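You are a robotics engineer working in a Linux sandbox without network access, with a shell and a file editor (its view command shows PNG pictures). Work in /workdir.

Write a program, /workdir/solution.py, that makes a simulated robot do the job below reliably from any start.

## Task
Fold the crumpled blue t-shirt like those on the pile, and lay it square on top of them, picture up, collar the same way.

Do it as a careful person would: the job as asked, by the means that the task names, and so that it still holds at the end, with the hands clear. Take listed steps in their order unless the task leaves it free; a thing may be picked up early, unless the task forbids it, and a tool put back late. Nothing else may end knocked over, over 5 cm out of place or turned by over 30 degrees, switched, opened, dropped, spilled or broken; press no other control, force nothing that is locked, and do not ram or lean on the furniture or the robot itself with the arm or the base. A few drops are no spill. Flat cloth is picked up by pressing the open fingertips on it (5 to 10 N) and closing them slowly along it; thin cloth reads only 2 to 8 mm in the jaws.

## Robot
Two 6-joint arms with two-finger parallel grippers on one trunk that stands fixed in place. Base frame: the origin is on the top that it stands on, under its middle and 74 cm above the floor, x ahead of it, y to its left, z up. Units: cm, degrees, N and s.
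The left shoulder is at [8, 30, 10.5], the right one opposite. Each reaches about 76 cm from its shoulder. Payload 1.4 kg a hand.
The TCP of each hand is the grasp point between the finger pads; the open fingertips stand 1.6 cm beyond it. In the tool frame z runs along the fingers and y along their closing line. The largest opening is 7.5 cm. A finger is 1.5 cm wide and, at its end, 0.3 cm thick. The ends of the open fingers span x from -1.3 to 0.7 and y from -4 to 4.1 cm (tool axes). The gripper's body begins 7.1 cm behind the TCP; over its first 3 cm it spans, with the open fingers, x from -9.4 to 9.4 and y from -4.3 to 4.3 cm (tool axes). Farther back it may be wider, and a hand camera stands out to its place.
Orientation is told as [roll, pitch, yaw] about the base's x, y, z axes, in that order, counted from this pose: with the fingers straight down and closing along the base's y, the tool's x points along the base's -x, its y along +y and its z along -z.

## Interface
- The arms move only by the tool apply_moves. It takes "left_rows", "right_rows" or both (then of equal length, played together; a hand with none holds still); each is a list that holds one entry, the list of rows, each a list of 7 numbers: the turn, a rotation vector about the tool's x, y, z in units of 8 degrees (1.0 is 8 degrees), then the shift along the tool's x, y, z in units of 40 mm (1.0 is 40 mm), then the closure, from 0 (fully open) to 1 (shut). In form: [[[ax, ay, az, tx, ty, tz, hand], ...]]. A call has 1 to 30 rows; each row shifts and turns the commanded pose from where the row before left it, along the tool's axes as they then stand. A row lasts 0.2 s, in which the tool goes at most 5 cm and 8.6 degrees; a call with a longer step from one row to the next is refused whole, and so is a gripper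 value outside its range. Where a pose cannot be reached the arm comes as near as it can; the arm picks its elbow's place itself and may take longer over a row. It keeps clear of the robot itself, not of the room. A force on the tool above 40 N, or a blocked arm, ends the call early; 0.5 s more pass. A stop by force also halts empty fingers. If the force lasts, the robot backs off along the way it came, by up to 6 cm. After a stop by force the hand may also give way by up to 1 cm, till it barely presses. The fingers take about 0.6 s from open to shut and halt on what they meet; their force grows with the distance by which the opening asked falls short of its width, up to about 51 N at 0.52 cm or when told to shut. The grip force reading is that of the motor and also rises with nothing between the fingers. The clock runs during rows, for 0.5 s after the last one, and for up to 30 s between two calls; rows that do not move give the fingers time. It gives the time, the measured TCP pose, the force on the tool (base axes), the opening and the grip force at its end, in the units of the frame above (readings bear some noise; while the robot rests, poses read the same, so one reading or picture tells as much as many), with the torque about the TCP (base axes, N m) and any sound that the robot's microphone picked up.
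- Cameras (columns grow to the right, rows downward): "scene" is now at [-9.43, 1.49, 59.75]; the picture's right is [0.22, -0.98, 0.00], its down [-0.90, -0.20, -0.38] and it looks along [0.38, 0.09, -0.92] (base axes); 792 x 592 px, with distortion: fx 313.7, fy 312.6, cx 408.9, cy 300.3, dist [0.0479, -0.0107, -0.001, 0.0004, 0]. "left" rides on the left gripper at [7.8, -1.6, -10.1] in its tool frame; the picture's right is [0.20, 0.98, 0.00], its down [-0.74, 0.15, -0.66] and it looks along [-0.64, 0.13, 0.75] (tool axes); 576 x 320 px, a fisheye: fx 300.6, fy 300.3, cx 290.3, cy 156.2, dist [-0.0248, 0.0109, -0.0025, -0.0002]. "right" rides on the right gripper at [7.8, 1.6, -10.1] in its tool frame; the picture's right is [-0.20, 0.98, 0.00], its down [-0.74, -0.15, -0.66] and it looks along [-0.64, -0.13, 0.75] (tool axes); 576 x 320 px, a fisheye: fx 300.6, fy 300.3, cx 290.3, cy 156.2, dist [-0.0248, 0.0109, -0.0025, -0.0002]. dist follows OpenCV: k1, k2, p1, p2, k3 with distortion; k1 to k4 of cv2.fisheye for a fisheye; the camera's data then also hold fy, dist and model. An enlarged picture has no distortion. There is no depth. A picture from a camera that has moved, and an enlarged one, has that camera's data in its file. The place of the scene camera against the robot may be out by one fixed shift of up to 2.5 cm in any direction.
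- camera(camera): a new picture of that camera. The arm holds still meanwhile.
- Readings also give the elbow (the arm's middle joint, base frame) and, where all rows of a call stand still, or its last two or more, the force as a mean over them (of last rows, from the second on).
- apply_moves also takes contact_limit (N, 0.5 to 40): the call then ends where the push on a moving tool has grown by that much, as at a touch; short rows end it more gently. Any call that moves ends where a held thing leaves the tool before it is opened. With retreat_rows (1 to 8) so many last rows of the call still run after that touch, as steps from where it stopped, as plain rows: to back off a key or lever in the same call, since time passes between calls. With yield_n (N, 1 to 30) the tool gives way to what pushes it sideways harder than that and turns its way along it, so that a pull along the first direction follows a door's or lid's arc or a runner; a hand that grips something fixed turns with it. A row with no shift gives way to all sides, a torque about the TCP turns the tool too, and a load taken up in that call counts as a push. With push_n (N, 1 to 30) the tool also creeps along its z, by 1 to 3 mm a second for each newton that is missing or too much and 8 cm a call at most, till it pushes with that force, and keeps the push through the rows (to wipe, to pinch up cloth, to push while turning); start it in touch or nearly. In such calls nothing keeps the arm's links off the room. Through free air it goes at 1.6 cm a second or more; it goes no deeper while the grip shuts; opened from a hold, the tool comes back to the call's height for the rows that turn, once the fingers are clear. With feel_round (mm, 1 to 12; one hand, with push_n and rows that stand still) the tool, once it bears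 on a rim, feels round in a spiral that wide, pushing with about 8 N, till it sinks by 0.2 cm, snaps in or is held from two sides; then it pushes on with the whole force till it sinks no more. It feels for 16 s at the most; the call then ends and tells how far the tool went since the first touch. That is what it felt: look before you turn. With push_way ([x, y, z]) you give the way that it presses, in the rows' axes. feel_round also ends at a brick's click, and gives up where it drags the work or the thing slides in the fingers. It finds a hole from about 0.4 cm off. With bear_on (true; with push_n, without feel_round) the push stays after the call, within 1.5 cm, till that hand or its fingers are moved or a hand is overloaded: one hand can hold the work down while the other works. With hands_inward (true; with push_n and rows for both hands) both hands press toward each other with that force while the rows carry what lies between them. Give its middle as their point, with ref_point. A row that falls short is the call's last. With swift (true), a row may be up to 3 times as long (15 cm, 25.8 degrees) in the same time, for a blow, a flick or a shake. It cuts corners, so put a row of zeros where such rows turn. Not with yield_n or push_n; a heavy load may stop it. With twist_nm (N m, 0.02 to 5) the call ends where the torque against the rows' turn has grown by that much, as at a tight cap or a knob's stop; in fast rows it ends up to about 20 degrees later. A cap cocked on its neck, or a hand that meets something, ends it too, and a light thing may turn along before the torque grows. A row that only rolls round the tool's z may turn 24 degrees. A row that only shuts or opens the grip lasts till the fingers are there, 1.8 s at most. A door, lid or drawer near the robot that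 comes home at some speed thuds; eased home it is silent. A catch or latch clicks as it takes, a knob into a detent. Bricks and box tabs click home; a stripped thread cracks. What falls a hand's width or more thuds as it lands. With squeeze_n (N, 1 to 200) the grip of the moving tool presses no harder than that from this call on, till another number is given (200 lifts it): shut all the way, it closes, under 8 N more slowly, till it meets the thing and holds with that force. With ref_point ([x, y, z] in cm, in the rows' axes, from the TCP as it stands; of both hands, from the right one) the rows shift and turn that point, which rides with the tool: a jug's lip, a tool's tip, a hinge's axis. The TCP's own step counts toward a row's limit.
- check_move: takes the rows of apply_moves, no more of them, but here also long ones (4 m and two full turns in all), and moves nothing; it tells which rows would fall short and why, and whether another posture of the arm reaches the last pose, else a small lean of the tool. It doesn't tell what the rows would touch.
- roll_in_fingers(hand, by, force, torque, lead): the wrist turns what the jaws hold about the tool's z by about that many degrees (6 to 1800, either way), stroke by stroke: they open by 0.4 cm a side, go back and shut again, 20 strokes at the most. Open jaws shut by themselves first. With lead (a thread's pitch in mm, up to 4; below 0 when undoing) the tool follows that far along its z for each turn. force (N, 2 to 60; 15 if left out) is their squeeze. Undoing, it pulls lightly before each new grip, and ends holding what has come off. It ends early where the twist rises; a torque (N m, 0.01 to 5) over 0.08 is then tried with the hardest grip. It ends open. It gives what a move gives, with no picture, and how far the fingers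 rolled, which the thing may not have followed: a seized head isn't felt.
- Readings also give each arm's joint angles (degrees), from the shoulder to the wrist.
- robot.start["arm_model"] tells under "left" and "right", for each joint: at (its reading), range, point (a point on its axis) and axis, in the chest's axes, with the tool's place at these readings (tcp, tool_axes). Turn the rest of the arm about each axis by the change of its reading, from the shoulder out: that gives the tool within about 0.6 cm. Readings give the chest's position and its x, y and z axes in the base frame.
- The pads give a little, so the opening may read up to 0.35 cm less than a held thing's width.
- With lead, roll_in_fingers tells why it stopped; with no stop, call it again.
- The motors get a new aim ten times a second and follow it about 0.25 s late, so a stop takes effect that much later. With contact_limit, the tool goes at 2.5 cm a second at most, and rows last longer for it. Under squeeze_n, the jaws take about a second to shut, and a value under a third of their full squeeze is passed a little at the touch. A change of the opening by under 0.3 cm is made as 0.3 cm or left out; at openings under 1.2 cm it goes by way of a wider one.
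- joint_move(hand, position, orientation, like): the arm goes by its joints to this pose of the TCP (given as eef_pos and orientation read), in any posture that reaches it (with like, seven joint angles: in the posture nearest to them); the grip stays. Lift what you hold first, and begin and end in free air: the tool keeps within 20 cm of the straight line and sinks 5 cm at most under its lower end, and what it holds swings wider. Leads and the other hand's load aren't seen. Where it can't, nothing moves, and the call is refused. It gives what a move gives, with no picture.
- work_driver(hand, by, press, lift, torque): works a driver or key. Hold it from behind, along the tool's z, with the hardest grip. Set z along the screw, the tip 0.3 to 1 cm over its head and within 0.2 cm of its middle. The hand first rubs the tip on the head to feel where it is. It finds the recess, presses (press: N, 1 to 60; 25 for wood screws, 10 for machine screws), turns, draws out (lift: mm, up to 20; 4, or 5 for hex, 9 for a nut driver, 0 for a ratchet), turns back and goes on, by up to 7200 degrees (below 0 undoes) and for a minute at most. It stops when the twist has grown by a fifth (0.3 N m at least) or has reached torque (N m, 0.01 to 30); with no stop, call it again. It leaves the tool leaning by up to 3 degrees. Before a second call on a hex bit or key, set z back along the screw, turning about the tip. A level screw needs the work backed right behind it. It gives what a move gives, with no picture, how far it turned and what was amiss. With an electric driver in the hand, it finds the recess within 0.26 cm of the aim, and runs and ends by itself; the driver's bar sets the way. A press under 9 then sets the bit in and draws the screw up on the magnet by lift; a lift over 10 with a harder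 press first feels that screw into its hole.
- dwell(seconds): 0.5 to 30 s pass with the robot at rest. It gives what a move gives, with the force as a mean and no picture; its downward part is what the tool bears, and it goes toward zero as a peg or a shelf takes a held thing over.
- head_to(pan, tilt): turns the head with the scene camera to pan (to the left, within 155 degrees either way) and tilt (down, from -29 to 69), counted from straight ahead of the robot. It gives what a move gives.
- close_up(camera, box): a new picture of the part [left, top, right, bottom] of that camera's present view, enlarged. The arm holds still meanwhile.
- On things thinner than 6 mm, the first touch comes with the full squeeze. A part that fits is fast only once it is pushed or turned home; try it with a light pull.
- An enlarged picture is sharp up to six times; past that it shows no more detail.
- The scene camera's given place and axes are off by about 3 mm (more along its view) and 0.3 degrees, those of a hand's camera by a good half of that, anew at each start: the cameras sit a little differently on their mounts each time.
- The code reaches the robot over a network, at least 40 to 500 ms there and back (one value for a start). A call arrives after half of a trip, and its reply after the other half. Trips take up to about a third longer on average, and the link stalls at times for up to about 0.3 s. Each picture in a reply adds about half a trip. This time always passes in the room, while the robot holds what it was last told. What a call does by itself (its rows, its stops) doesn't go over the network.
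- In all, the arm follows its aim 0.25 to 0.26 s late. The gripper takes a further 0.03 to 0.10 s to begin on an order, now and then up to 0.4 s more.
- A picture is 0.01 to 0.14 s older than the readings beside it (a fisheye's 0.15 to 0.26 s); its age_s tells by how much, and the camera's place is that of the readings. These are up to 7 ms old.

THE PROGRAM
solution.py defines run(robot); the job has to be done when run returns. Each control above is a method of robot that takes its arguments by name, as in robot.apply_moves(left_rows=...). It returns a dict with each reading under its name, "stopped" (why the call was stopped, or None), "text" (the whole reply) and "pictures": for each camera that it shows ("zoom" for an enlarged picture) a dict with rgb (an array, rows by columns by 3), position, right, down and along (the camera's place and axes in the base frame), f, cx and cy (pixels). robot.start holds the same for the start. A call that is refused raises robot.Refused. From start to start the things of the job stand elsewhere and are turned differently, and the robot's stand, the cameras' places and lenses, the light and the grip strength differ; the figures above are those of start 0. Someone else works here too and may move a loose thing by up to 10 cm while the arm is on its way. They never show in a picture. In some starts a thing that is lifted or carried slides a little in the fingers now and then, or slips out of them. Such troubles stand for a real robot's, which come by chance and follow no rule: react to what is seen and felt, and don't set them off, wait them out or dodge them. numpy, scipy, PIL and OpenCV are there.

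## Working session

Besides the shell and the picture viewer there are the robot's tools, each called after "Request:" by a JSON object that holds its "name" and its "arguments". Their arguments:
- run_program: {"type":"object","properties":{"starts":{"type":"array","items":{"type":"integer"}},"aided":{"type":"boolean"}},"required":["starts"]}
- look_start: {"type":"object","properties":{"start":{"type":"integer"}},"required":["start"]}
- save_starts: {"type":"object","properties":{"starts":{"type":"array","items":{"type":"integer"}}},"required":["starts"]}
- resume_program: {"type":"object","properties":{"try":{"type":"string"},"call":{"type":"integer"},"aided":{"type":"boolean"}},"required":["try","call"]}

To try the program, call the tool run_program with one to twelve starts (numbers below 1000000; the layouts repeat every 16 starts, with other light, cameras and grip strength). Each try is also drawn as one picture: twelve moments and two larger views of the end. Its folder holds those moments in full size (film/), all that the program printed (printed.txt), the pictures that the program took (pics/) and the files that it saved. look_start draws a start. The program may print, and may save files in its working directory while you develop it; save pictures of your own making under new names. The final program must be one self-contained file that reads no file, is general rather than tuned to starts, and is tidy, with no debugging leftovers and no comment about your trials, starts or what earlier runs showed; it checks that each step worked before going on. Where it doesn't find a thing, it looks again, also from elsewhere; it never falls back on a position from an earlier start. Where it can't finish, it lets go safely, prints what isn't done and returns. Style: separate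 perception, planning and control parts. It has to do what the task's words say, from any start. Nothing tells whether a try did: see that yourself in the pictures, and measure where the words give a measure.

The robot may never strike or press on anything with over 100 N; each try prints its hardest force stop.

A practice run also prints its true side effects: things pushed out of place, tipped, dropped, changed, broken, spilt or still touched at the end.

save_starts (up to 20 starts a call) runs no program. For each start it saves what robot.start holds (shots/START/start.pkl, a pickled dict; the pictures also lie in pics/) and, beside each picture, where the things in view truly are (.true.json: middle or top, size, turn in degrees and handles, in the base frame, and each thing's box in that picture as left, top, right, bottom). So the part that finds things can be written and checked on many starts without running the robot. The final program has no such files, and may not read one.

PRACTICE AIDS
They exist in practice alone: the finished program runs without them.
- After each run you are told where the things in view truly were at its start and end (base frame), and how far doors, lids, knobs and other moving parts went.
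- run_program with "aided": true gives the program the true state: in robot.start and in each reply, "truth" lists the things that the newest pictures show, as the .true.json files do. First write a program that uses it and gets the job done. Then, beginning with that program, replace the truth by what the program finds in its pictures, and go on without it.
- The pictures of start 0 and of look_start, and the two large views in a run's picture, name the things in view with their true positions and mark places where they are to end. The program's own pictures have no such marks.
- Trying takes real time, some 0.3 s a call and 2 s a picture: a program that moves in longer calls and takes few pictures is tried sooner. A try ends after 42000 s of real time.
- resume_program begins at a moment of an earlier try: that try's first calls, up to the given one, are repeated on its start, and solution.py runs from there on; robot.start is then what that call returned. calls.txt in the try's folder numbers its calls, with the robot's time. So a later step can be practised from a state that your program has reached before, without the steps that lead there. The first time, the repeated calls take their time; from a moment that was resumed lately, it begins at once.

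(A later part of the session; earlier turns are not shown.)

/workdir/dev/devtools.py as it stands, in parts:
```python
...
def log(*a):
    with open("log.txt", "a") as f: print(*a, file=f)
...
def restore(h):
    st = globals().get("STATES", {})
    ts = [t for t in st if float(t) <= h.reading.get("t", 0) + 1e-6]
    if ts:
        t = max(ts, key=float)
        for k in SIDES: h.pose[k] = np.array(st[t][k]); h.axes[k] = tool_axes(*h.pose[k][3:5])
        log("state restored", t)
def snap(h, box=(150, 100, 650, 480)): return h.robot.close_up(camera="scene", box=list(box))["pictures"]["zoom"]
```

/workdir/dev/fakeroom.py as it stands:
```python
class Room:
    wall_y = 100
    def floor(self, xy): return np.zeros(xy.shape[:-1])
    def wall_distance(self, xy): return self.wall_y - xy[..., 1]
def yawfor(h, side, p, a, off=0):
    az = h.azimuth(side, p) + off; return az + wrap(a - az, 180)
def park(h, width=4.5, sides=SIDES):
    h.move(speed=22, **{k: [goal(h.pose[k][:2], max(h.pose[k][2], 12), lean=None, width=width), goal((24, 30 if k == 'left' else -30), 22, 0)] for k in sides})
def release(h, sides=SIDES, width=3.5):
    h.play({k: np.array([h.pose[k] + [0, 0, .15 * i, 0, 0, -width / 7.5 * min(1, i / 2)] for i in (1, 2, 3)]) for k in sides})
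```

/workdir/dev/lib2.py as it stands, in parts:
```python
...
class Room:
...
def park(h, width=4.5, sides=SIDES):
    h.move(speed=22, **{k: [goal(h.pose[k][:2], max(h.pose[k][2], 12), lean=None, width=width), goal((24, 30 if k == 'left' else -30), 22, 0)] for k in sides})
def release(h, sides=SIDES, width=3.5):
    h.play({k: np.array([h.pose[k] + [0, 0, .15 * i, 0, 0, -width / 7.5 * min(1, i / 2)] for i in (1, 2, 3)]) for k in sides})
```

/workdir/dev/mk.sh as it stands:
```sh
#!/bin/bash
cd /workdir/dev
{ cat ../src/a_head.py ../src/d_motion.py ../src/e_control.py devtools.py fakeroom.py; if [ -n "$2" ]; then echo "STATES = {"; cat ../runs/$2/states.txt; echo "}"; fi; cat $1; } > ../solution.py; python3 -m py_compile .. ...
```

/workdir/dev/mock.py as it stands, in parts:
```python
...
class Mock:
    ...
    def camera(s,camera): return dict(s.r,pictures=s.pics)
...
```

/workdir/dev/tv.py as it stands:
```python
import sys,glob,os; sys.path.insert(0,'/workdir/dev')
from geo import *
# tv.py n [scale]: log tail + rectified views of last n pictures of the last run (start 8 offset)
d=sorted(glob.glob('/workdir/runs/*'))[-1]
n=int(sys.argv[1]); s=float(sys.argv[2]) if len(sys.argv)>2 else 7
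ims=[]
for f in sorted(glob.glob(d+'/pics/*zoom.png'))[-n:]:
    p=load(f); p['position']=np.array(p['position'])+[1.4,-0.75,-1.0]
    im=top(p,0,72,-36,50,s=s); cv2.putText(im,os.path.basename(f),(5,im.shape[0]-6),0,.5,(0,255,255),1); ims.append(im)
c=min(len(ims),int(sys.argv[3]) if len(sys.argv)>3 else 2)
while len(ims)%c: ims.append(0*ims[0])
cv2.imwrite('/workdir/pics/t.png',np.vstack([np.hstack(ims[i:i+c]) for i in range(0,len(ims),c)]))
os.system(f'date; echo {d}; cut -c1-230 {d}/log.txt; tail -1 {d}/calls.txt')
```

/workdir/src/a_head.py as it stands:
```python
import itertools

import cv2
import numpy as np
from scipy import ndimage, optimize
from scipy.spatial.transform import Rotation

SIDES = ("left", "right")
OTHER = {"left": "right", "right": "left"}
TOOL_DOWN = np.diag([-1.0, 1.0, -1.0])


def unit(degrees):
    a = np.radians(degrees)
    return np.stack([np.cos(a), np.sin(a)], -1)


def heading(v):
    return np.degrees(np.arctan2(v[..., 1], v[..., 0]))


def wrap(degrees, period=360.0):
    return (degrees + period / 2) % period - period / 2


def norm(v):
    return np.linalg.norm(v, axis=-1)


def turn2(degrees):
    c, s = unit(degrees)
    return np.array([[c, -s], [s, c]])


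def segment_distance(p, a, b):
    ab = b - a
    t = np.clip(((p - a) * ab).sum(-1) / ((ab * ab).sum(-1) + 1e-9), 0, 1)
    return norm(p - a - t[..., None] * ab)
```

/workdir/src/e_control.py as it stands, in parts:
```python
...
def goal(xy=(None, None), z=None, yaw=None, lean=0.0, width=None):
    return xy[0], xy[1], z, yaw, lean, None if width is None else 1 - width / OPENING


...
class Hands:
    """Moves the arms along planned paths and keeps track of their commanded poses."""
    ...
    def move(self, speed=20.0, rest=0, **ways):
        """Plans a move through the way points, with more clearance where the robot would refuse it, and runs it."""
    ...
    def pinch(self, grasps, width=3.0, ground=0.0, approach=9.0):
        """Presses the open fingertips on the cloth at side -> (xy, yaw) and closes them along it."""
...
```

View /workdir/pics/t.png

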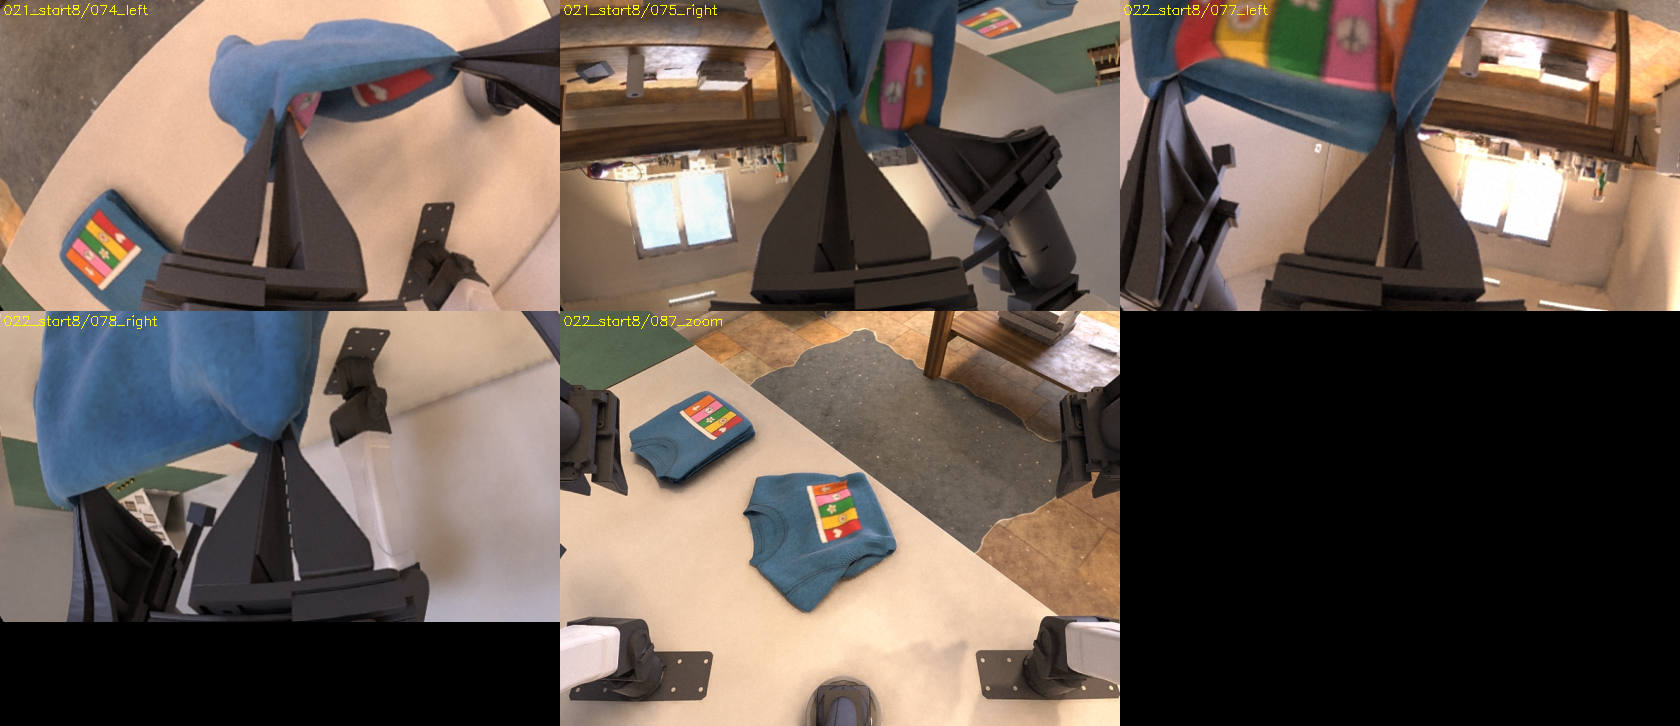

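```bash
cd /workdir; cat > dev/e15.py <<'E'
def run(robot):
    h = Hands(robot,Room()); restore(h)
    g={'right':(np.array([15.2,0.2]),-19.,10.),'left':(np.array([28.9,-0.6]),10.,-18.)}; half=7.1
    log(h.pinch(g,width=6.5,ground=0.1))
    def both(pts,**kw):
        h.move(left=[goal(np.array(p)+half*unit(a),z,g['left'][1]+a,g['left'][2]) for p,z,a in pts], right=[goal(np.array(p)-half*unit(a),z,g['right'][1]+a,g['right'][2]) for p,z,a in pts],**kw)
    both([((22.5,2),10,0),((23,5),16.5,0)],speed=12); robot.camera(camera='right')
    both([((23,-7),16.5,0),((23,-19),3,0)],speed=12)
    release(h,width=3); park(h); snap(h)
E
bash dev/mk.sh e15.py 016_start8; python3 dev/mock.py 8 123.2 | grep -v TEXT
```

```text
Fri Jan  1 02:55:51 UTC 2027
state restored 122.8
[run>pinch>move] t=127.8 w=0 | l [28.9 -0.6  3.9] e[ 0.  0. -0.] y10 l-18 F-0.3 w6.5 | r [15.2  0.2  3.9] e[0. 0. 0.] y-19 l10 F-0.6 w6.5 
[run>pinch] t=130.6 w=0 | l [29.4 -0.5  0.7] e[ 0.  0. -0.] y10 l-18 F-0.3 w0.3 | r [14.9  0.3  0.8] e[0. 0. 0.] y-19 l10 F-0.6 w0.3 
{'right': np.True_, 'left': np.True_}
[run>both>move] t=133.8 w=1 | l [30.1  5.  16.5] e[0. 0. 0.] y58 l-36 F-0.3 w0.3 | r [15.9  5.  16.5] e[ 0.  0. -0.] y-37 l-8 F-0.6 w0.3 
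[run>both>move] t=137.6 w=1 | l [ 30.1 -19.    3. ] e[ 0.  0. -0.] y46 l-30 F-0.3 w0.3 | r [ 15.9 -19.    3. ] e[ 0.  0. -0.] y-19 l10 F-0.6 w0.3 
[run>release] t=139.0 w=1 | l [ 30.1 -19.    3.4] e[ 0.  0. -0.] y46 l-30 F-0.3 w3.0 | r [ 15.9 -19.    3.4] e[ 0.  0. -0.] y-19 l10 F-0.6 w3.0 
   audit gap 3.2 trouble {'left': 0.8, 'right': 0.0}
[run>park>move] t=143.8 w=1 | l [24. 30. 22.] e[ 0. -0.  0.] y0 l24 F-0.3 w4.5 | r [ 24. -30.  22.] e[ 0.  0. -0.] y0 l24 F-0.6 w4.5 
```

Request:
{"name": "resume_program", "arguments": {"try": "016_start8", "call": 43, "aided": true}}

```text
start 8: the program ran to its end; ended at 149 s after 12 calls; force stops 0; side effects: none; picture: runs/023_start8/film.png
truly, at the start (base frame, cm): blue t-shirt middle [32.6, 6.7, 2.4], its own corners (two of the hem, then the upper outer ends) [[31.2, 4.1, 0.1], [33.6, 4.9, 0.1], [34.2, 11.9, 0.1], [37.5, 0.1, 0.7]], the middle of its top edge [28.2, 10.8, 1.0], 23% lying open; folded blue t-shirt middle [53.3, 32.3, 3.1], turned 46.0 degrees; folded blue t-shirt middle [54.0, 32.8, 1.0], turned 44.0 degrees
truly, at the end (base frame, cm): blue t-shirt middle [22.4, -12.4, 1.7], its own corners (two of the hem, then the upper outer ends) [[13.3, -6.2, 0.9], [26.0, -10.4, 0.1], [28.3, -5.7, 0.1], [25.4, -9.6, 3.1]], the middle of its top edge [24.1, -0.7, 0.2], 28% lying open; folded blue t-shirt middle [53.3, 32.3, 3.1], turned 46.0 degrees; folded blue t-shirt middle [54.0, 32.8, 1.0], turned 44.0 degrees
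```

```bash
cd /workdir; python3 dev/tv.py 1 11
```

```text
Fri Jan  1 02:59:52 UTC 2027
/workdir/runs/023_start8
state restored 122.8
[run>pinch>move] t=129.3 w=13 | l [28.9  0.2  3.7] e[ 0.   0.8 -0.2] y10 l-18 F0.4 w6.24 | r [14.5 -0.4  3.7] e[-0.7 -0.6 -0.2] y-19 l10 F0.5 w6.32 
      H[[14.8,-21.2,0.2],[27.0,-18.0,0.1]] S[[28.4,14.8,0.1],[26.6,9.7,0.8]] N[23.2,21.2,0.2] open 0.5 top 3.5
[_run_code>run>pinch] t=132.2 w=53 | l [28.4  0.8  2.4] e[-0.9  1.7  1.7] y10 l-18 F9.3 w0.62 | r [14.7  1.   2.1] e[-0.6  0.4  1.3] y-19 l10 F11.9 w0.62 
      H[[13.0,-17.7,0.2],[26.9,-17.7,0.2]] S[[28.6,13.3,0.1],[26.7,8.0,0.8]] N[23.9,19.6,0.2] open 0.46 top 3.7
{'right': np.True_, 'left': np.True_}
[run>both>move] t=136.0 w=103 | l [29.4  5.3 15.2] e[-0.7  0.3 -1.3] y58 l-36 F-0.1 w0.35 | r [15.9  4.7 15.5] e[ 0.  -0.3 -1. ] y-37 l-8 F0.5 w0.62 
      H[[13.1,-6.1,0.2],[26.9,-7.5,0.2]] S[[29.1,8.6,0.1],[26.6,6.7,5.2]] N[24.6,15.8,0.2] open 0.3 top 15.8
[run>both>move] t=141.0 w=167 | l [ 29.5 -18.    3.1] e[-0.6  1.   0.1] y46 l-30 F3.3 w0.35 | r [ 15.9 -19.3   3.2] e[-0.  -0.3  0.2] y-19 l10 F2.8 w0.62 
      H[[13.4,-6.4,1.0],[26.0,-10.4,0.1]] S[[28.3,-5.7,0.1],[25.5,-10.0,3.0]] N[24.1,-1.1,0.2] open 0.27 top 4.4
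[_run_code>run>release] t=142.5 w=187 | l [ 29.9 -18.5   3.1] e[-0.2  0.5 -0.3] y46 l-30 F1.2 w3.05 | r [ 15.4 -19.7   3.2] e[-0.5 -0.7 -0.2] y-19 l10 F0.1 w3.0 
      H[[13.3,-6.2,0.9],[26.0,-10.4,0.1]] S[[28.3,-5.7,0.1],[25.4,-9.7,3.1]] N[24.1,-0.9,0.2] open 0.27 top 4.3
   audit gap 3.2 trouble {'left': 0.8, 'right': 0.0}
[run>park>move] t=148.0 w=211 | l [23.8 30.1 22.2] e[-0.2  0.1  0.2] y0 l24 F1.4 w4.43 | r [ 23.5 -30.2  21.5] e[-0.5 -0.2 -0.5] y0 l24 F-0.5 w4.4 
      H[[13.3,-6.2,0.9],[26.0,-10.4,0.1]] S[[28.3,-5.7,0.1],[25.4,-9.6,3.1]] N[24.1,-0.7,0.2] open 0.28 top 4.4
55 148.4 s close_up
```

View /workdir/pics/t.png

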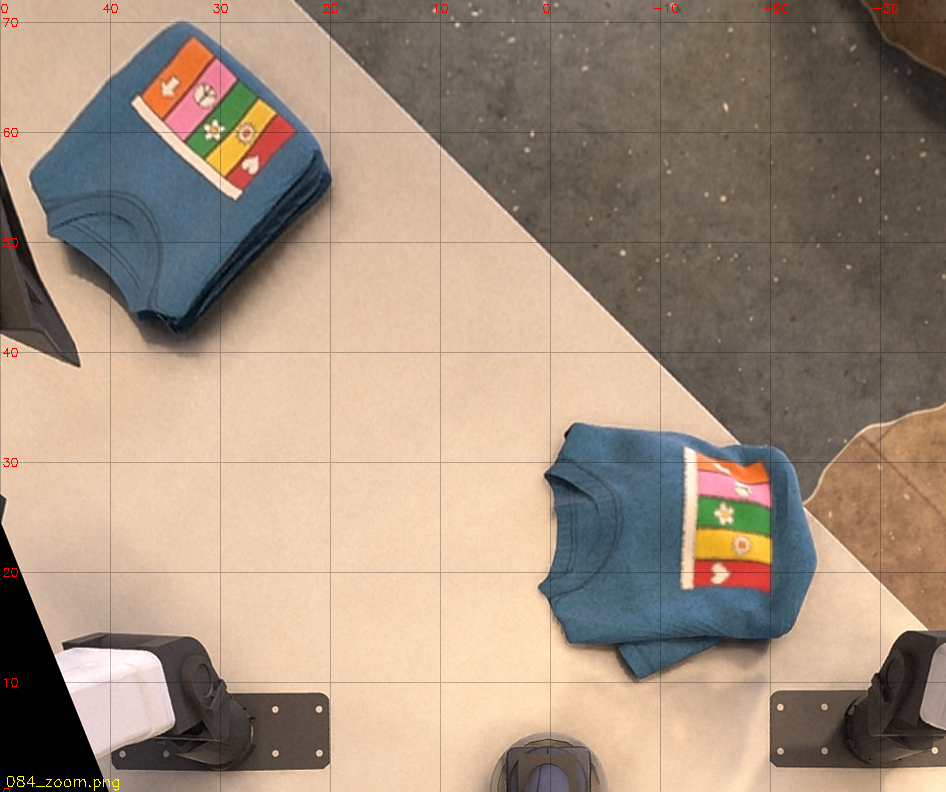

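```bash
cd /workdir; ls; ls dev src runs; wc -l src/* dev/*.py | tail -40; cat src/a_head.py src/d_motion.py
```

```text
__pycache__
dev
pics
runs
shots
solution.py
src
start0
dev:
base.py
devtools.py
e1.py
e10.py
e11.py
e12.py
e13.py
e14.py
e15.py
e2.py
e3.py
e4.py
e5.py
e6.py
e7.py
e8.py
e9.py
fakeroom.py
fitcol.py
fitcol2.py
fitcol3.py
geo.py
kin.py
lib.py
lib2.py
mk.sh
mock.py
mont.py
show.sh
tv.py

runs:
002_start1
003_start0
004_start0
004_start1
005_start1
005_start10
005_start13
005_start3
005_start4
005_start5
005_start8
005_start9
006_start8
007_start8
008_start8
009_start8
010_start8
011_start8
012_start8
013_start8
014_start8
015_start8
016_start8
017_start8
018_start8
019_start8
020_start8
021_start8
022_start8
023_start8

src:
a_head.py
d_motion.py
e_control.py
   40 src/a_head.py
  179 src/d_motion.py
  109 src/e_control.py
  120 dev/base.py
   40 dev/devtools.py
   20 dev/e1.py
   11 dev/e10.py
   45 dev/e11.py
    9 dev/e12.py
    6 dev/e13.py
   14 dev/e14.py
    9 dev/e15.py
   37 dev/e2.py
   29 dev/e3.py
   12 dev/e4.py
    6 dev/e5.py
    8 dev/e6.py
   11 dev/e7.py
    9 dev/e8.py
   14 dev/e9.py
   10 dev/fakeroom.py
   30 dev/fitcol.py
   34 dev/fitcol2.py
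   35 dev/fitcol3.py
   35 dev/geo.py
   26 dev/kin.py
  146 dev/lib.py
  332 dev/lib2.py
   34 dev/mock.py
   16 dev/mont.py
   13 dev/tv.py
 1439 total
import itertools

import cv2
import numpy as np
from scipy import ndimage, optimize
from scipy.spatial.transform import Rotation

SIDES = ("left", "right")
OTHER = {"left": "right", "right": "left"}
TOOL_DOWN = np.diag([-1.0, 1.0, -1.0])


def unit(degrees):
    a = np.radians(degrees)
    return np.stack([np.cos(a), np.sin(a)], -1)


def heading(v):
    return np.degrees(np.arctan2(v[..., 1], v[..., 0]))


def wrap(degrees, period=360.0):
    return (degrees + period / 2) % period - period / 2


def norm(v):
    return np.linalg.norm(v, axis=-1)


def turn2(degrees):
    c, s = unit(degrees)
    return np.array([[c, -s], [s, c]])


def segment_distance(p, a, b):
    ab = b - a
    t = np.clip(((p - a) * ab).sum(-1) / ((ab * ab).sum(-1) + 1e-9), 0, 1)
    return norm(p - a - t[..., None] * ab)


# ======================================================================
# Planning: arm motion
# ======================================================================

CLEARANCE = 1.4


def tool_axes(yaw, lean):
    """Tool axes with a level closing line; the fingers lean toward the heading yaw."""
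    yaw, lean = np.broadcast_arrays(np.radians(yaw), np.radians(lean))
    c, s, cl, sl = np.cos(yaw), np.sin(yaw), np.cos(lean), np.sin(lean)
    x = np.stack([-c * cl, -s * cl, -sl], -1)
    y = np.stack([-s, c, 0 * c], -1)
    z = np.stack([c * sl, s * sl, -cl], -1)
    return np.stack([x, y, z], -1)


class ArmModel:
    """Closed-form kinematics of one arm, and balls that cover its links."""

    HAND = np.array([[0.3, 4.3, 1.6, 0.6], [0.3, -4.3, 1.6, 0.6], [-0.6, 6.5, -6.5, 1.1], [-0.6, -6.5, -6.5, 1.1],
                     [-8.7, 5.2, -6.2, 1.4], [-8.7, -5.2, -6.2, 1.4], [-4.2, 7.8, -11.7, 1.0], [-4.2, -7.8, -11.7, 1.0],
                     [-4.4, 0.0, -9.0, 3.8], [-5.0, 0.0, -18.5, 5.6], [8.5, 2.2, -11.5, 1.7], [3.8, 0.7, -13.0, 1.2]])
    RADII = np.r_[HAND[:, 3], 4.3, 3.5, 4.0, 5.0, 6.0]
    ELBOW = 15
    MAST = (([-0.4, 0.0, 0.0], [-1.6, 0.0, 3.2], 6.0), ([1.6, 0.0, 7.0], [-19.0, 0.0, 56.5], 1.8))

    def __init__(self, start, side):
        model = start["arm_model"][side]
        chest = np.array(start["chest position"])
        point = np.array(model["point"]) + chest
        tcp, axes = np.array(model["tcp"]) + chest, np.array(model["tool_axes"]).T
        self.base, self.clearance = point[0, :2], CLEARANCE
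        self.shoulder = np.array([norm(point[1, :2] - self.base), point[1, 2]])
        self.upper, self.fore = norm(point[3] - point[1]), norm(point[4] - point[3])
        wrist = point[6] + axes[:, 2] * ((point[5] - point[6]) @ axes[:, 2])
        self.wrist, self.neck = axes.T @ (wrist - tcp), norm(wrist - point[4])
        fore = point[4] - point[3]
        at = model["at"]
        self.crank = np.degrees(np.arctan2(fore[2], norm(fore[:2]))) + at[1] + at[3]
        self.limits = np.array(model["range"])[[1, 3, 4, 5, 6]]
        self.hand = np.vstack([self.HAND[:, :3] * [1, -np.sign(self.base[1]), 1], self.wrist])

    def solve(self, p, axes):
        """Returns the margin to the joint limits (degrees) and the balls' centres."""
        hand = p[..., None, :] + np.einsum("...ij,kj->...ki", axes, self.hand)
        flat = hand[..., -1, :2] - self.base
        r = norm(flat) + 1e-9
        out = np.concatenate([flat / r[..., None], 0 * r[..., None]], -1)
        up = np.array([0.0, 0.0, 1.0])
        across = np.cross(up, out)
        z = axes[..., 2]
        pitch = np.arctan2((z * out).sum(-1), -z[..., 2])
        sway = np.degrees(np.arcsin(np.clip((z * across).sum(-1), -1, 1)))
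        axis5 = out * np.cos(pitch)[..., None] + up * np.sin(pitch)[..., None]
        roll = np.degrees(np.arctan2((axes[..., 1] * axis5).sum(-1), -(axes[..., 0] * axis5).sum(-1)))
        dr = r - self.neck * np.sin(pitch) - self.shoulder[0]
        dz = hand[..., -1, 2] + self.neck * np.cos(pitch) - self.shoulder[1]
        d = np.hypot(dr, dz)
        rise = np.arctan2(dz, dr) + np.arccos(
            np.clip((d * d + self.upper ** 2 - self.fore ** 2) / (2 * d * self.upper), -1, 1))
        er, ez = self.upper * np.cos(rise), self.upper * np.sin(rise)
        q2 = 90 - np.degrees(rise)
        q3 = self.crank - q2 - np.degrees(np.arctan2(dz - ez, dr - er))
        q = np.stack([q2, q3, 180 - np.degrees(pitch) - q2 - q3, 90 + sway, roll], -1)
        margin = np.minimum(q - self.limits[:, 0], self.limits[:, 1] - q).min(-1)
        margin = np.minimum(margin, 8 * (self.upper + self.fore - d))
        margin = np.minimum(margin, np.minimum(2 * (r - 4), 62 - np.abs(sway)))

        def place(a, b):
            return np.r_[self.base, 0] + out * (a + self.shoulder[0])[..., None] + up * (b + self.shoulder[1])[..., None]

        joint4, elbow = place(dr, dz), place(er, ez)
        links = [joint4, (2 * joint4 + elbow) / 3, (joint4 + 2 * elbow) / 3, elbow, place(er / 2, ez / 2)]
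        return margin, np.concatenate([hand[..., :-1, :], np.stack(links, -2)], -2)

    def trouble(self, p, axes, room):
        """Zero for a pose that is well within reach and clear of the mast, the room and the arm itself."""
        return self.judge(*self.solve(p, axes), room)

    def judge(self, margin, balls, room):
        hand, radii = balls[..., :len(self.HAND), :], self.HAND[:, 3]
        foot, up = np.r_[self.base, 0.0], np.array([0.0, 0.0, 1.0])
        gaps = [segment_distance(balls, np.array(a), np.array(b)) - r - self.RADII for a, b, r in self.MAST]
        gaps += [segment_distance(hand, f, f + 8 * up) - 4.2 - radii for f in (foot, foot * [1, -1, 1])]
        gaps += [segment_distance(hand, foot + self.shoulder[1] * up, balls[..., self.ELBOW, None, :]) - 6.0 - radii,
                 hand[..., 2:, 2] - room.floor(hand[..., 2:, :2]) - radii[2:] + 0.7,
                 room.wall_distance(balls[..., :2]) - self.RADII]
        return np.maximum(0, 4 - margin) / 4 + sum(np.maximum(0, self.clearance - g.min(-1)) for g in gaps)


def arms_gap(balls, others):
    """Least distance between two arms that are given as balls."""
    square = (balls ** 2).sum(-1)[..., :, None] + (others ** 2).sum(-1)[..., None, :] - 2 * balls @ others.swapaxes(-1, -2)
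    return (np.sqrt(np.maximum(square, 0)) - ArmModel.RADII[:, None] - ArmModel.RADII).min((-1, -2))


class AttitudeSearch:
    """Yaw and lean along one hand's path: near the wished ones, smooth, and free of trouble."""

    CELL = 6.0
    STEPS = np.array(list(itertools.product(range(-2, 3), repeat=2)))

    def __init__(self, model, room, path):
        points, yaws, leans, self.first = path[:, :3], path[:, 3], path[:, 4], path[0, 3:5].copy()
        azimuth = heading(points[:, :2] - model.base)
        low, high = min(azimuth.min() - 115, yaws[0]), max(azimuth.max() + 115, yaws[0])
        turns = np.arange(np.floor((low - yaws[-1]) / self.CELL), np.ceil((high - yaws[-1]) / self.CELL) + 1)
        tilts = np.arange(np.ceil((-36 - leans[-1]) / self.CELL), np.ceil((110 - leans[-1]) / self.CELL))
        self.yaw, self.lean = np.meshgrid(yaws[-1] + self.CELL * turns, leans[-1] + self.CELL * tilts, indexing="ij")
        margin, balls = model.solve(points[:, None, None], tool_axes(self.yaw, self.lean))
        self.usable = margin > np.minimum(margin.max((1, 2), keepdims=True), 0) - 4
        self.balls, self.gap = balls[self.usable], model.clearance + 1.2
        self.cost = 3000 - 75 * margin
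        self.cost[self.usable] = 300 * model.judge(margin[self.usable], self.balls, room)
        weight = np.r_[np.ones(len(points) - 1), 8][:, None, None]
        self.cost += weight * (((self.yaw - yaws[:, None, None]) / 12) ** 2 + np.abs(self.lean - leans[:, None, None]) / 8)

    def best(self, others=None):
        cost = self.cost.copy()
        if others is not None:
            cost[self.usable] += 150 * np.maximum(0, self.gap - arms_gap(self.balls, others[np.nonzero(self.usable)[0]]))
        total = 50 * ((self.yaw - self.first[0]) ** 2 + (self.lean - self.first[1]) ** 2) / self.CELL ** 2
        rows, columns = total.shape
        choices = []
        for layer in cost[1:]:
            padded = np.pad(total, 2, constant_values=1e12)
            options = np.stack([padded[2 + a:2 + a + rows, 2 + b:2 + b + columns] + 0.8 * (a * a + b * b) for a, b in self.STEPS])
            choices.append(options.argmin(0))
            total = options.min(0) + layer
        at = np.array(np.unravel_index(total.argmin(), total.shape))
        path = []
        for choice in choices[::-1]:
            path.append((self.yaw[tuple(at)], self.lean[tuple(at)]))
            at = at + self.STEPS[choice[tuple(at)]]
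        path = np.array([self.first] + path[::-1])
        smooth = ndimage.uniform_filter1d(path, 3, axis=0, mode="nearest")
        smooth[[0, -1]] = path[[0, -1]]
        return smooth


def plan_motion(models, room, poses, ways, speed):
    """Turns way points (x, y, z, yaw, lean, grip; None keeps) into one such pose per row and hand."""
    tables = {}
    for side, way in ways.items():
        rows = [poses[side]]
        for goal in way:
            rows.append([old if new is None else new for new, old in zip(goal, rows[-1])])
        tables[side] = np.array(rows, float)
    scale = np.array([2.0, 2.0, 2.0, 7.0, 7.0, 0.3])
    counts = np.ceil(np.max([norm(np.diff(t, axis=0) / scale) for t in tables.values()], 0) + 1e-6).astype(int)
    knots = np.r_[0, np.cumsum(counts)]
    ticks = np.arange(knots[-1] + 1)
    dense = {side: np.stack([np.interp(ticks, knots, column) for column in table.T], 1) for side, table in tables.items()}
    searches = {side: AttitudeSearch(models[side], room, path) for side, path in dense.items()}
    for side, search in searches.items():
        dense[side][:, 3:5] = search.best()

    def balls_of(side):
        path = dense.get(side, np.tile(poses[side], (len(ticks), 1)))
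        return models[side].solve(path[:, :3], tool_axes(path[:, 3], path[:, 4]))[1]

    for side in list(searches) * len(searches):
        if arms_gap(balls_of("left"), balls_of("right")).min() < searches[side].gap - 0.3:
            dense[side][:, 3:5] = searches[side].best(balls_of(OTHER[side]))
    steps = np.abs(np.diff(list(dense.values()), axis=1))
    cost = np.max([norm(steps[..., :3]) / (0.2 * speed), norm(steps[..., 3:5]) / 7.5, steps[..., 5] / 0.3], (0, 1)) + 1e-6
    clock = np.r_[0, np.cumsum(cost)]
    count = int(np.ceil(clock[-1]))
    pace = np.r_[0.3, 0.7, np.ones(count - 2), 0.7, 0.3] if count > 2 else np.ones(count)
    times = np.cumsum(pace) / pace.sum() * clock[-1]
    return {side: np.stack([np.interp(times, clock, column) for column in path.T], 1) for side, path in dense.items()}


def hands_gap(models, poses):
    """Least distance between the two arms at these poses."""
    return arms_gap(*(models[s].solve(poses[s][..., :3], tool_axes(poses[s][..., 3], poses[s][..., 4]))[1] for s in SIDES))
```

```bash
cd /workdir; cat src/e_control.py; cat dev/devtools.py dev/fakeroom.py dev/mk.sh dev/tv.py dev/geo.py dev/show.sh
```

```text
# ======================================================================
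# Control
# ======================================================================

OPENING = 7.5
TIP = 1.6


def goal(xy=(None, None), z=None, yaw=None, lean=0.0, width=None):
    return xy[0], xy[1], z, yaw, lean, None if width is None else 1 - width / OPENING


class Interrupted(Exception):
    """A move ended early."""


class Hands:
    """Moves the arms along planned paths and keeps track of their commanded poses."""

    def __init__(self, robot, room):
        self.robot, self.room, self.reading = robot, room, robot.start
        self.models = {side: ArmModel(robot.start, side) for side in SIDES}
        self.pose, self.axes = {}, {}
        for side in SIDES:
            self.adopt_reading(side, 1 - self.width(side) / OPENING)

    def position(self, side):
        return np.array(self.reading[side + "_eef_pos"])

    def width(self, side):
        return self.reading[side + "_gripper_width"]

    def holds(self, side):
        return 0.08 < self.width(side) < 2.0 and self.pose[side][5] > 0.95

    def adopt_reading(self, side, grip):
        axes = Rotation.from_euler("xyz", self.reading[side + "_orientation"], degrees=True).as_matrix() @ TOOL_DOWN
        yaw = heading(axes[:2, 1]) - 90
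        yaw = wrap(yaw - self.azimuth(side, self.position(side))) + self.azimuth(side, self.position(side))
        lean = np.degrees(np.arctan2(axes[:2, 2] @ unit(yaw), -axes[2, 2]))
        self.pose[side], self.axes[side] = np.r_[self.position(side), yaw, lean, np.clip(grip, 0, 1)], axes

    def azimuth(self, side, xy):
        return float(heading(np.asarray(xy[:2]) - self.models[side].base))

    def rows(self, side, path):
        """The rows that lead from the commanded pose through these poses."""
        position, old, rows = self.pose[side][:3], self.axes[side], []
        for pose in path:
            axes = tool_axes(pose[3], pose[4])
            turn = Rotation.from_matrix(old.T @ axes).as_rotvec(degrees=True) / 8
            rows.append([float(v) for v in (*turn, *(old.T @ (pose[:3] - position) / 4), np.clip(pose[5], 0, 1))])
            position, old = pose[:3], axes
        return [rows]

    def play(self, paths, **options):
        """Runs one pose per row; raises Interrupted where the robot ends the rows early."""
        count = len(next(iter(paths.values())))
        for first in range(0, count, 30):
            part = {side: path[first:first + 30] for side, path in paths.items()}
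            self.reading = self.robot.apply_moves(**{s + "_rows": self.rows(s, p) for s, p in part.items()}, **options)
            for side, path in part.items():
                self.pose[side], self.axes[side] = np.array(path[-1]), tool_axes(*path[-1, 3:5])
            trace(self)  # DEV
            if self.reading["stopped"] or "out of reach" in self.reading["text"]:
                for side in paths:
                    self.adopt_reading(side, self.pose[side][5])
                raise Interrupted(self.reading["stopped"] or "out of reach")

    def reachable(self, paths):
        count = len(next(iter(paths.values())))
        picks = np.linspace(0, count - 1, min(count, 30)).round().astype(int)
        reply = self.robot.check_move(**{side + "_rows": self.rows(side, path[picks]) for side, path in paths.items()})
        if "fall short" in reply["text"]: log("   CHECK", reply["text"])  # DEV
        return "fall short" not in reply["text"]

    def move(self, speed=20.0, rest=0, **ways):
        """Plans a move through the way points, with more clearance where the robot would refuse it, and runs it."""
        for extra in (0.0, 1.5, 3.0):
            for model in self.models.values():
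                model.clearance = CLEARANCE + extra
            paths = plan_motion(self.models, self.room, self.pose, ways, speed)
            for model in self.models.values():
                model.clearance = CLEARANCE
            audit(self, paths)  # DEV
            if self.reachable(paths):
                break
        self.play({side: np.vstack([path] + [path[-1:]] * rest) for side, path in paths.items()})

    def pinch(self, grasps, width=3.0, ground=0.0, approach=9.0):
        """Presses the open fingertips on the cloth at side -> (xy, yaw) and closes them along it."""
        hover = ground + TIP + 2.2
        self.move(**{side: [goal(self.pose[side][:2], max(self.pose[side][2], ground + approach), lean=None),
                            goal(xy, ground + approach, *attitude, width=width), goal(xy, hover, *attitude)]
                     for side, (xy, *attitude) in grasps.items()})
        paths = {}
        for side, (xy, *_) in grasps.items():
            pose = self.pose[side]
            lag = np.clip(pose[:2] - self.position(side)[:2], -0.6, 0.6)
            depth = 0.5 + 0.012 * norm(pose[:2] - self.models[side].base)
            low = ground + TIP * np.cos(np.radians(pose[4])) - depth
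            aim = xy + 0.6 * lag - TIP * np.sin(np.radians(pose[4])) * unit(pose[3])
            heights = [low + 1.6, low + 0.7, low + 0.2, low + 0.1, low, low - 0.1, low, low - 0.1, low, low]
            grips = np.r_[[pose[5]] * 4, np.linspace(pose[5], 1, 6)[1:], 1]
            paths[side] = np.array([[*aim, z, pose[3], pose[4], g] for z, g in zip(heights, grips)])
        self.play(paths)
        return {side: self.holds(side) for side in grasps}


import time
np.set_printoptions(precision=1, suppress=True, linewidth=220)
T0 = time.time()
TAG = [""]
def log(*a):
    with open("log.txt", "a") as f: print(*a, file=f)
def truth(h):
    t = h.reading.get('truth')
    if t:
        t = t['things'] if isinstance(t, dict) else t
        x = [x for x in t if x['name'] == 'blue t-shirt']
        if x: h.sh = x[0]
    return getattr(h, 'sh', None)
def trace(h):
    import traceback
    a = h.reading
    names = [f.name for f in traceback.extract_stack()[:-2] if f.filename.endswith('solution.py') or f.filename.startswith('<')][-3:]
    L = f"[{'>'.join(names)}] t={a['t']} w={time.time()-T0:.0f} " + (f"STOP {a['stopped']} " if a['stopped'] else "")
    for k in SIDES:
        L += f"| {k[0]} {h.position(k)} e{h.position(k) - h.pose[k][:3]} y{h.pose[k][3]:.0f} l{h.pose[k][4]:.0f} F{a[k + '_force'][2]} w{a[k + '_gripper_width']} "
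    x = truth(h)
    if x: L += f"\n      H{x['own_corners'][:2]} S{x['own_corners'][2:]} N{x['neck']} open {x['lies_open']} top {x['top_z']}".replace(", ", ",")
    log(L)
    extra = [l for l in a["text"].split("\n") if not l.startswith(("t:", "left_", "right_", "chest", "head pan", "left joints allow", "right joints allow"))]
    if extra: log("   TEXT", extra)
    with open("states.txt", "a") as f: print(repr(str(a["t"])), ":", {k: h.pose[k].round(4).tolist() for k in SIDES}, ",", file=f)
def audit(h, paths):
    n = len(next(iter(paths.values())))
    full = {k: paths.get(k, np.tile(h.pose[k], (n, 1))) for k in SIDES}
    g = hands_gap(h.models, full).min()
    tr = {k: float(h.models[k].trouble(p[:, :3], tool_axes(p[:, 3], p[:, 4]), h.room).max().round(1)) for k, p in paths.items()}
    if g < 1.8 or max(tr.values()) > 0.5: log(f"   audit gap {g:.1f} trouble {tr}")
def restore(h):
    st = globals().get("STATES", {})
    ts = [t for t in st if float(t) <= h.reading.get("t", 0) + 1e-6]
    if ts:
        t = max(ts, key=float)
        for k in SIDES: h.pose[k] = np.array(st[t][k]); h.axes[k] = tool_axes(*h.pose[k][3:5])
        log("state restored", t)
def snap(h, box=(150, 100, 650, 480)): return h.robot.close_up(camera="scene", box=list(box))["pictures"]["zoom"]
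class Room:
    wall_y = 100
    def floor(self, xy): return np.zeros(xy.shape[:-1])
    def wall_distance(self, xy): return self.wall_y - xy[..., 1]
def yawfor(h, side, p, a, off=0):
    az = h.azimuth(side, p) + off; return az + wrap(a - az, 180)
def park(h, width=4.5, sides=SIDES):
    h.move(speed=22, **{k: [goal(h.pose[k][:2], max(h.pose[k][2], 12), lean=None, width=width), goal((24, 30 if k == 'left' else -30), 22, 0)] for k in sides})
def release(h, sides=SIDES, width=3.5):
    h.play({k: np.array([h.pose[k] + [0, 0, .15 * i, 0, 0, -width / 7.5 * min(1, i / 2)] for i in (1, 2, 3)]) for k in sides})
#!/bin/bash
cd /workdir/dev
{ cat ../src/a_head.py ../src/d_motion.py ../src/e_control.py devtools.py fakeroom.py; if [ -n "$2" ]; then echo "STATES = {"; cat ../runs/$2/states.txt; echo "}"; fi; cat $1; } > ../solution.py; python3 -m py_compile ../solution.py; date
import sys,glob,os; sys.path.insert(0,'/workdir/dev')
from geo import *
# tv.py n [scale]: log tail + rectified views of last n pictures of the last run (start 8 offset)
d=sorted(glob.glob('/workdir/runs/*'))[-1]
n=int(sys.argv[1]); s=float(sys.argv[2]) if len(sys.argv)>2 else 7
ims=[]
for f in sorted(glob.glob(d+'/pics/*zoom.png'))[-n:]:
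    p=load(f); p['position']=np.array(p['position'])+[1.4,-0.75,-1.0]
    im=top(p,0,72,-36,50,s=s); cv2.putText(im,os.path.basename(f),(5,im.shape[0]-6),0,.5,(0,255,255),1); ims.append(im)
c=min(len(ims),int(sys.argv[3]) if len(sys.argv)>3 else 2)
while len(ims)%c: ims.append(0*ims[0])
cv2.imwrite('/workdir/pics/t.png',np.vstack([np.hstack(ims[i:i+c]) for i in range(0,len(ims),c)]))
os.system(f'date; echo {d}; cut -c1-230 {d}/log.txt; tail -1 {d}/calls.txt')
import numpy as np, cv2, pickle, json
def project(p,P):
    P=np.asarray(P,float); d=P-np.asarray(p['position'],float)
    x=d@np.asarray(p['right']);y=d@np.asarray(p['down']);z=d@np.asarray(p['along'])
    zz=np.maximum(z,1e-3); a=x/zz;b=y/zz
    k=p.get('dist'); m=p.get('model')
    if m=='fisheye':
        r=np.hypot(x,y)+1e-9; th=np.arctan2(r,z)
        td=th*(1+k[0]*th**2+k[1]*th**4+k[2]*th**6+k[3]*th**8)
        a=x/r*td;b=y/r*td; ok=th<1.3
    elif k is not None and m:
        r2=a*a+b*b; s=1+k[0]*r2+k[1]*r2*r2+k[4]*r2**3
        a,b=a*s+2*k[2]*a*b+k[3]*(r2+2*a*a),b*s+k[2]*(r2+2*b*b)+2*k[3]*a*b; ok=(z>0)&(r2<3.5)
    else: ok=z>0
    u=p['f']*a+p['cx'];v=p.get('fy',p['f'])*b+p['cy']
    return np.stack([np.where(ok,u,-1e3),np.where(ok,v,-1e3)],-1)
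def top(p,x0,x1,y0,y1,s=5,z=0,grid=10):
    xs=x1-np.arange(int((x1-x0)*s))/s; ys=y1-np.arange(int((y1-y0)*s))/s
    X,Y=np.meshgrid(xs,ys,indexing='ij')
    uv=project(p,np.stack([X,Y,0*X+z],-1)).astype(np.float32)
    im=cv2.remap(np.ascontiguousarray(p['rgb'][...,::-1]),uv[...,0],uv[...,1],cv2.INTER_CUBIC)
    if grid:
        o=im.copy()
        for x in range(int(np.ceil(x0/grid))*grid,int(x1)+1,grid):
            r=int((x1-x)*s); cv2.line(o,(0,r),(im.shape[1],r),(0,0,0),1)
        for y in range(int(np.ceil(y0/grid))*grid,int(y1)+1,grid):
            c=int((y1-y)*s); cv2.line(o,(c,0),(c,im.shape[0]),(0,0,0),1)
        im=cv2.addWeighted(im,.75,o,.25,0)
        for x in range(int(np.ceil(x0/grid))*grid,int(x1)+1,grid):
            cv2.putText(im,str(x),(2,int((x1-x)*s)+4),0,.4,(0,0,255),1)
        for y in range(int(np.ceil(y0/grid))*grid,int(y1)+1,grid):
            cv2.putText(im,str(y),(int((y1-y)*s)-8,12),0,.4,(0,0,255),1)
    return im
def load(f):
    p=json.load(open(f.replace('.png','.json'))); p['rgb']=cv2.imread(f)[...,::-1]; return p
#!/bin/bash
# show.sh n cols w : log + last n pictures of the last run
date; cd /workdir/runs; d=$(ls -d * | tail -1); echo $d; cat $d/log.txt | cut -c1-260; cd ..; rm -f pics/t.png; python3 dev/mont.py $2 $3 $(ls runs/$d/pics/*.png | sort | tail -$1)
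```

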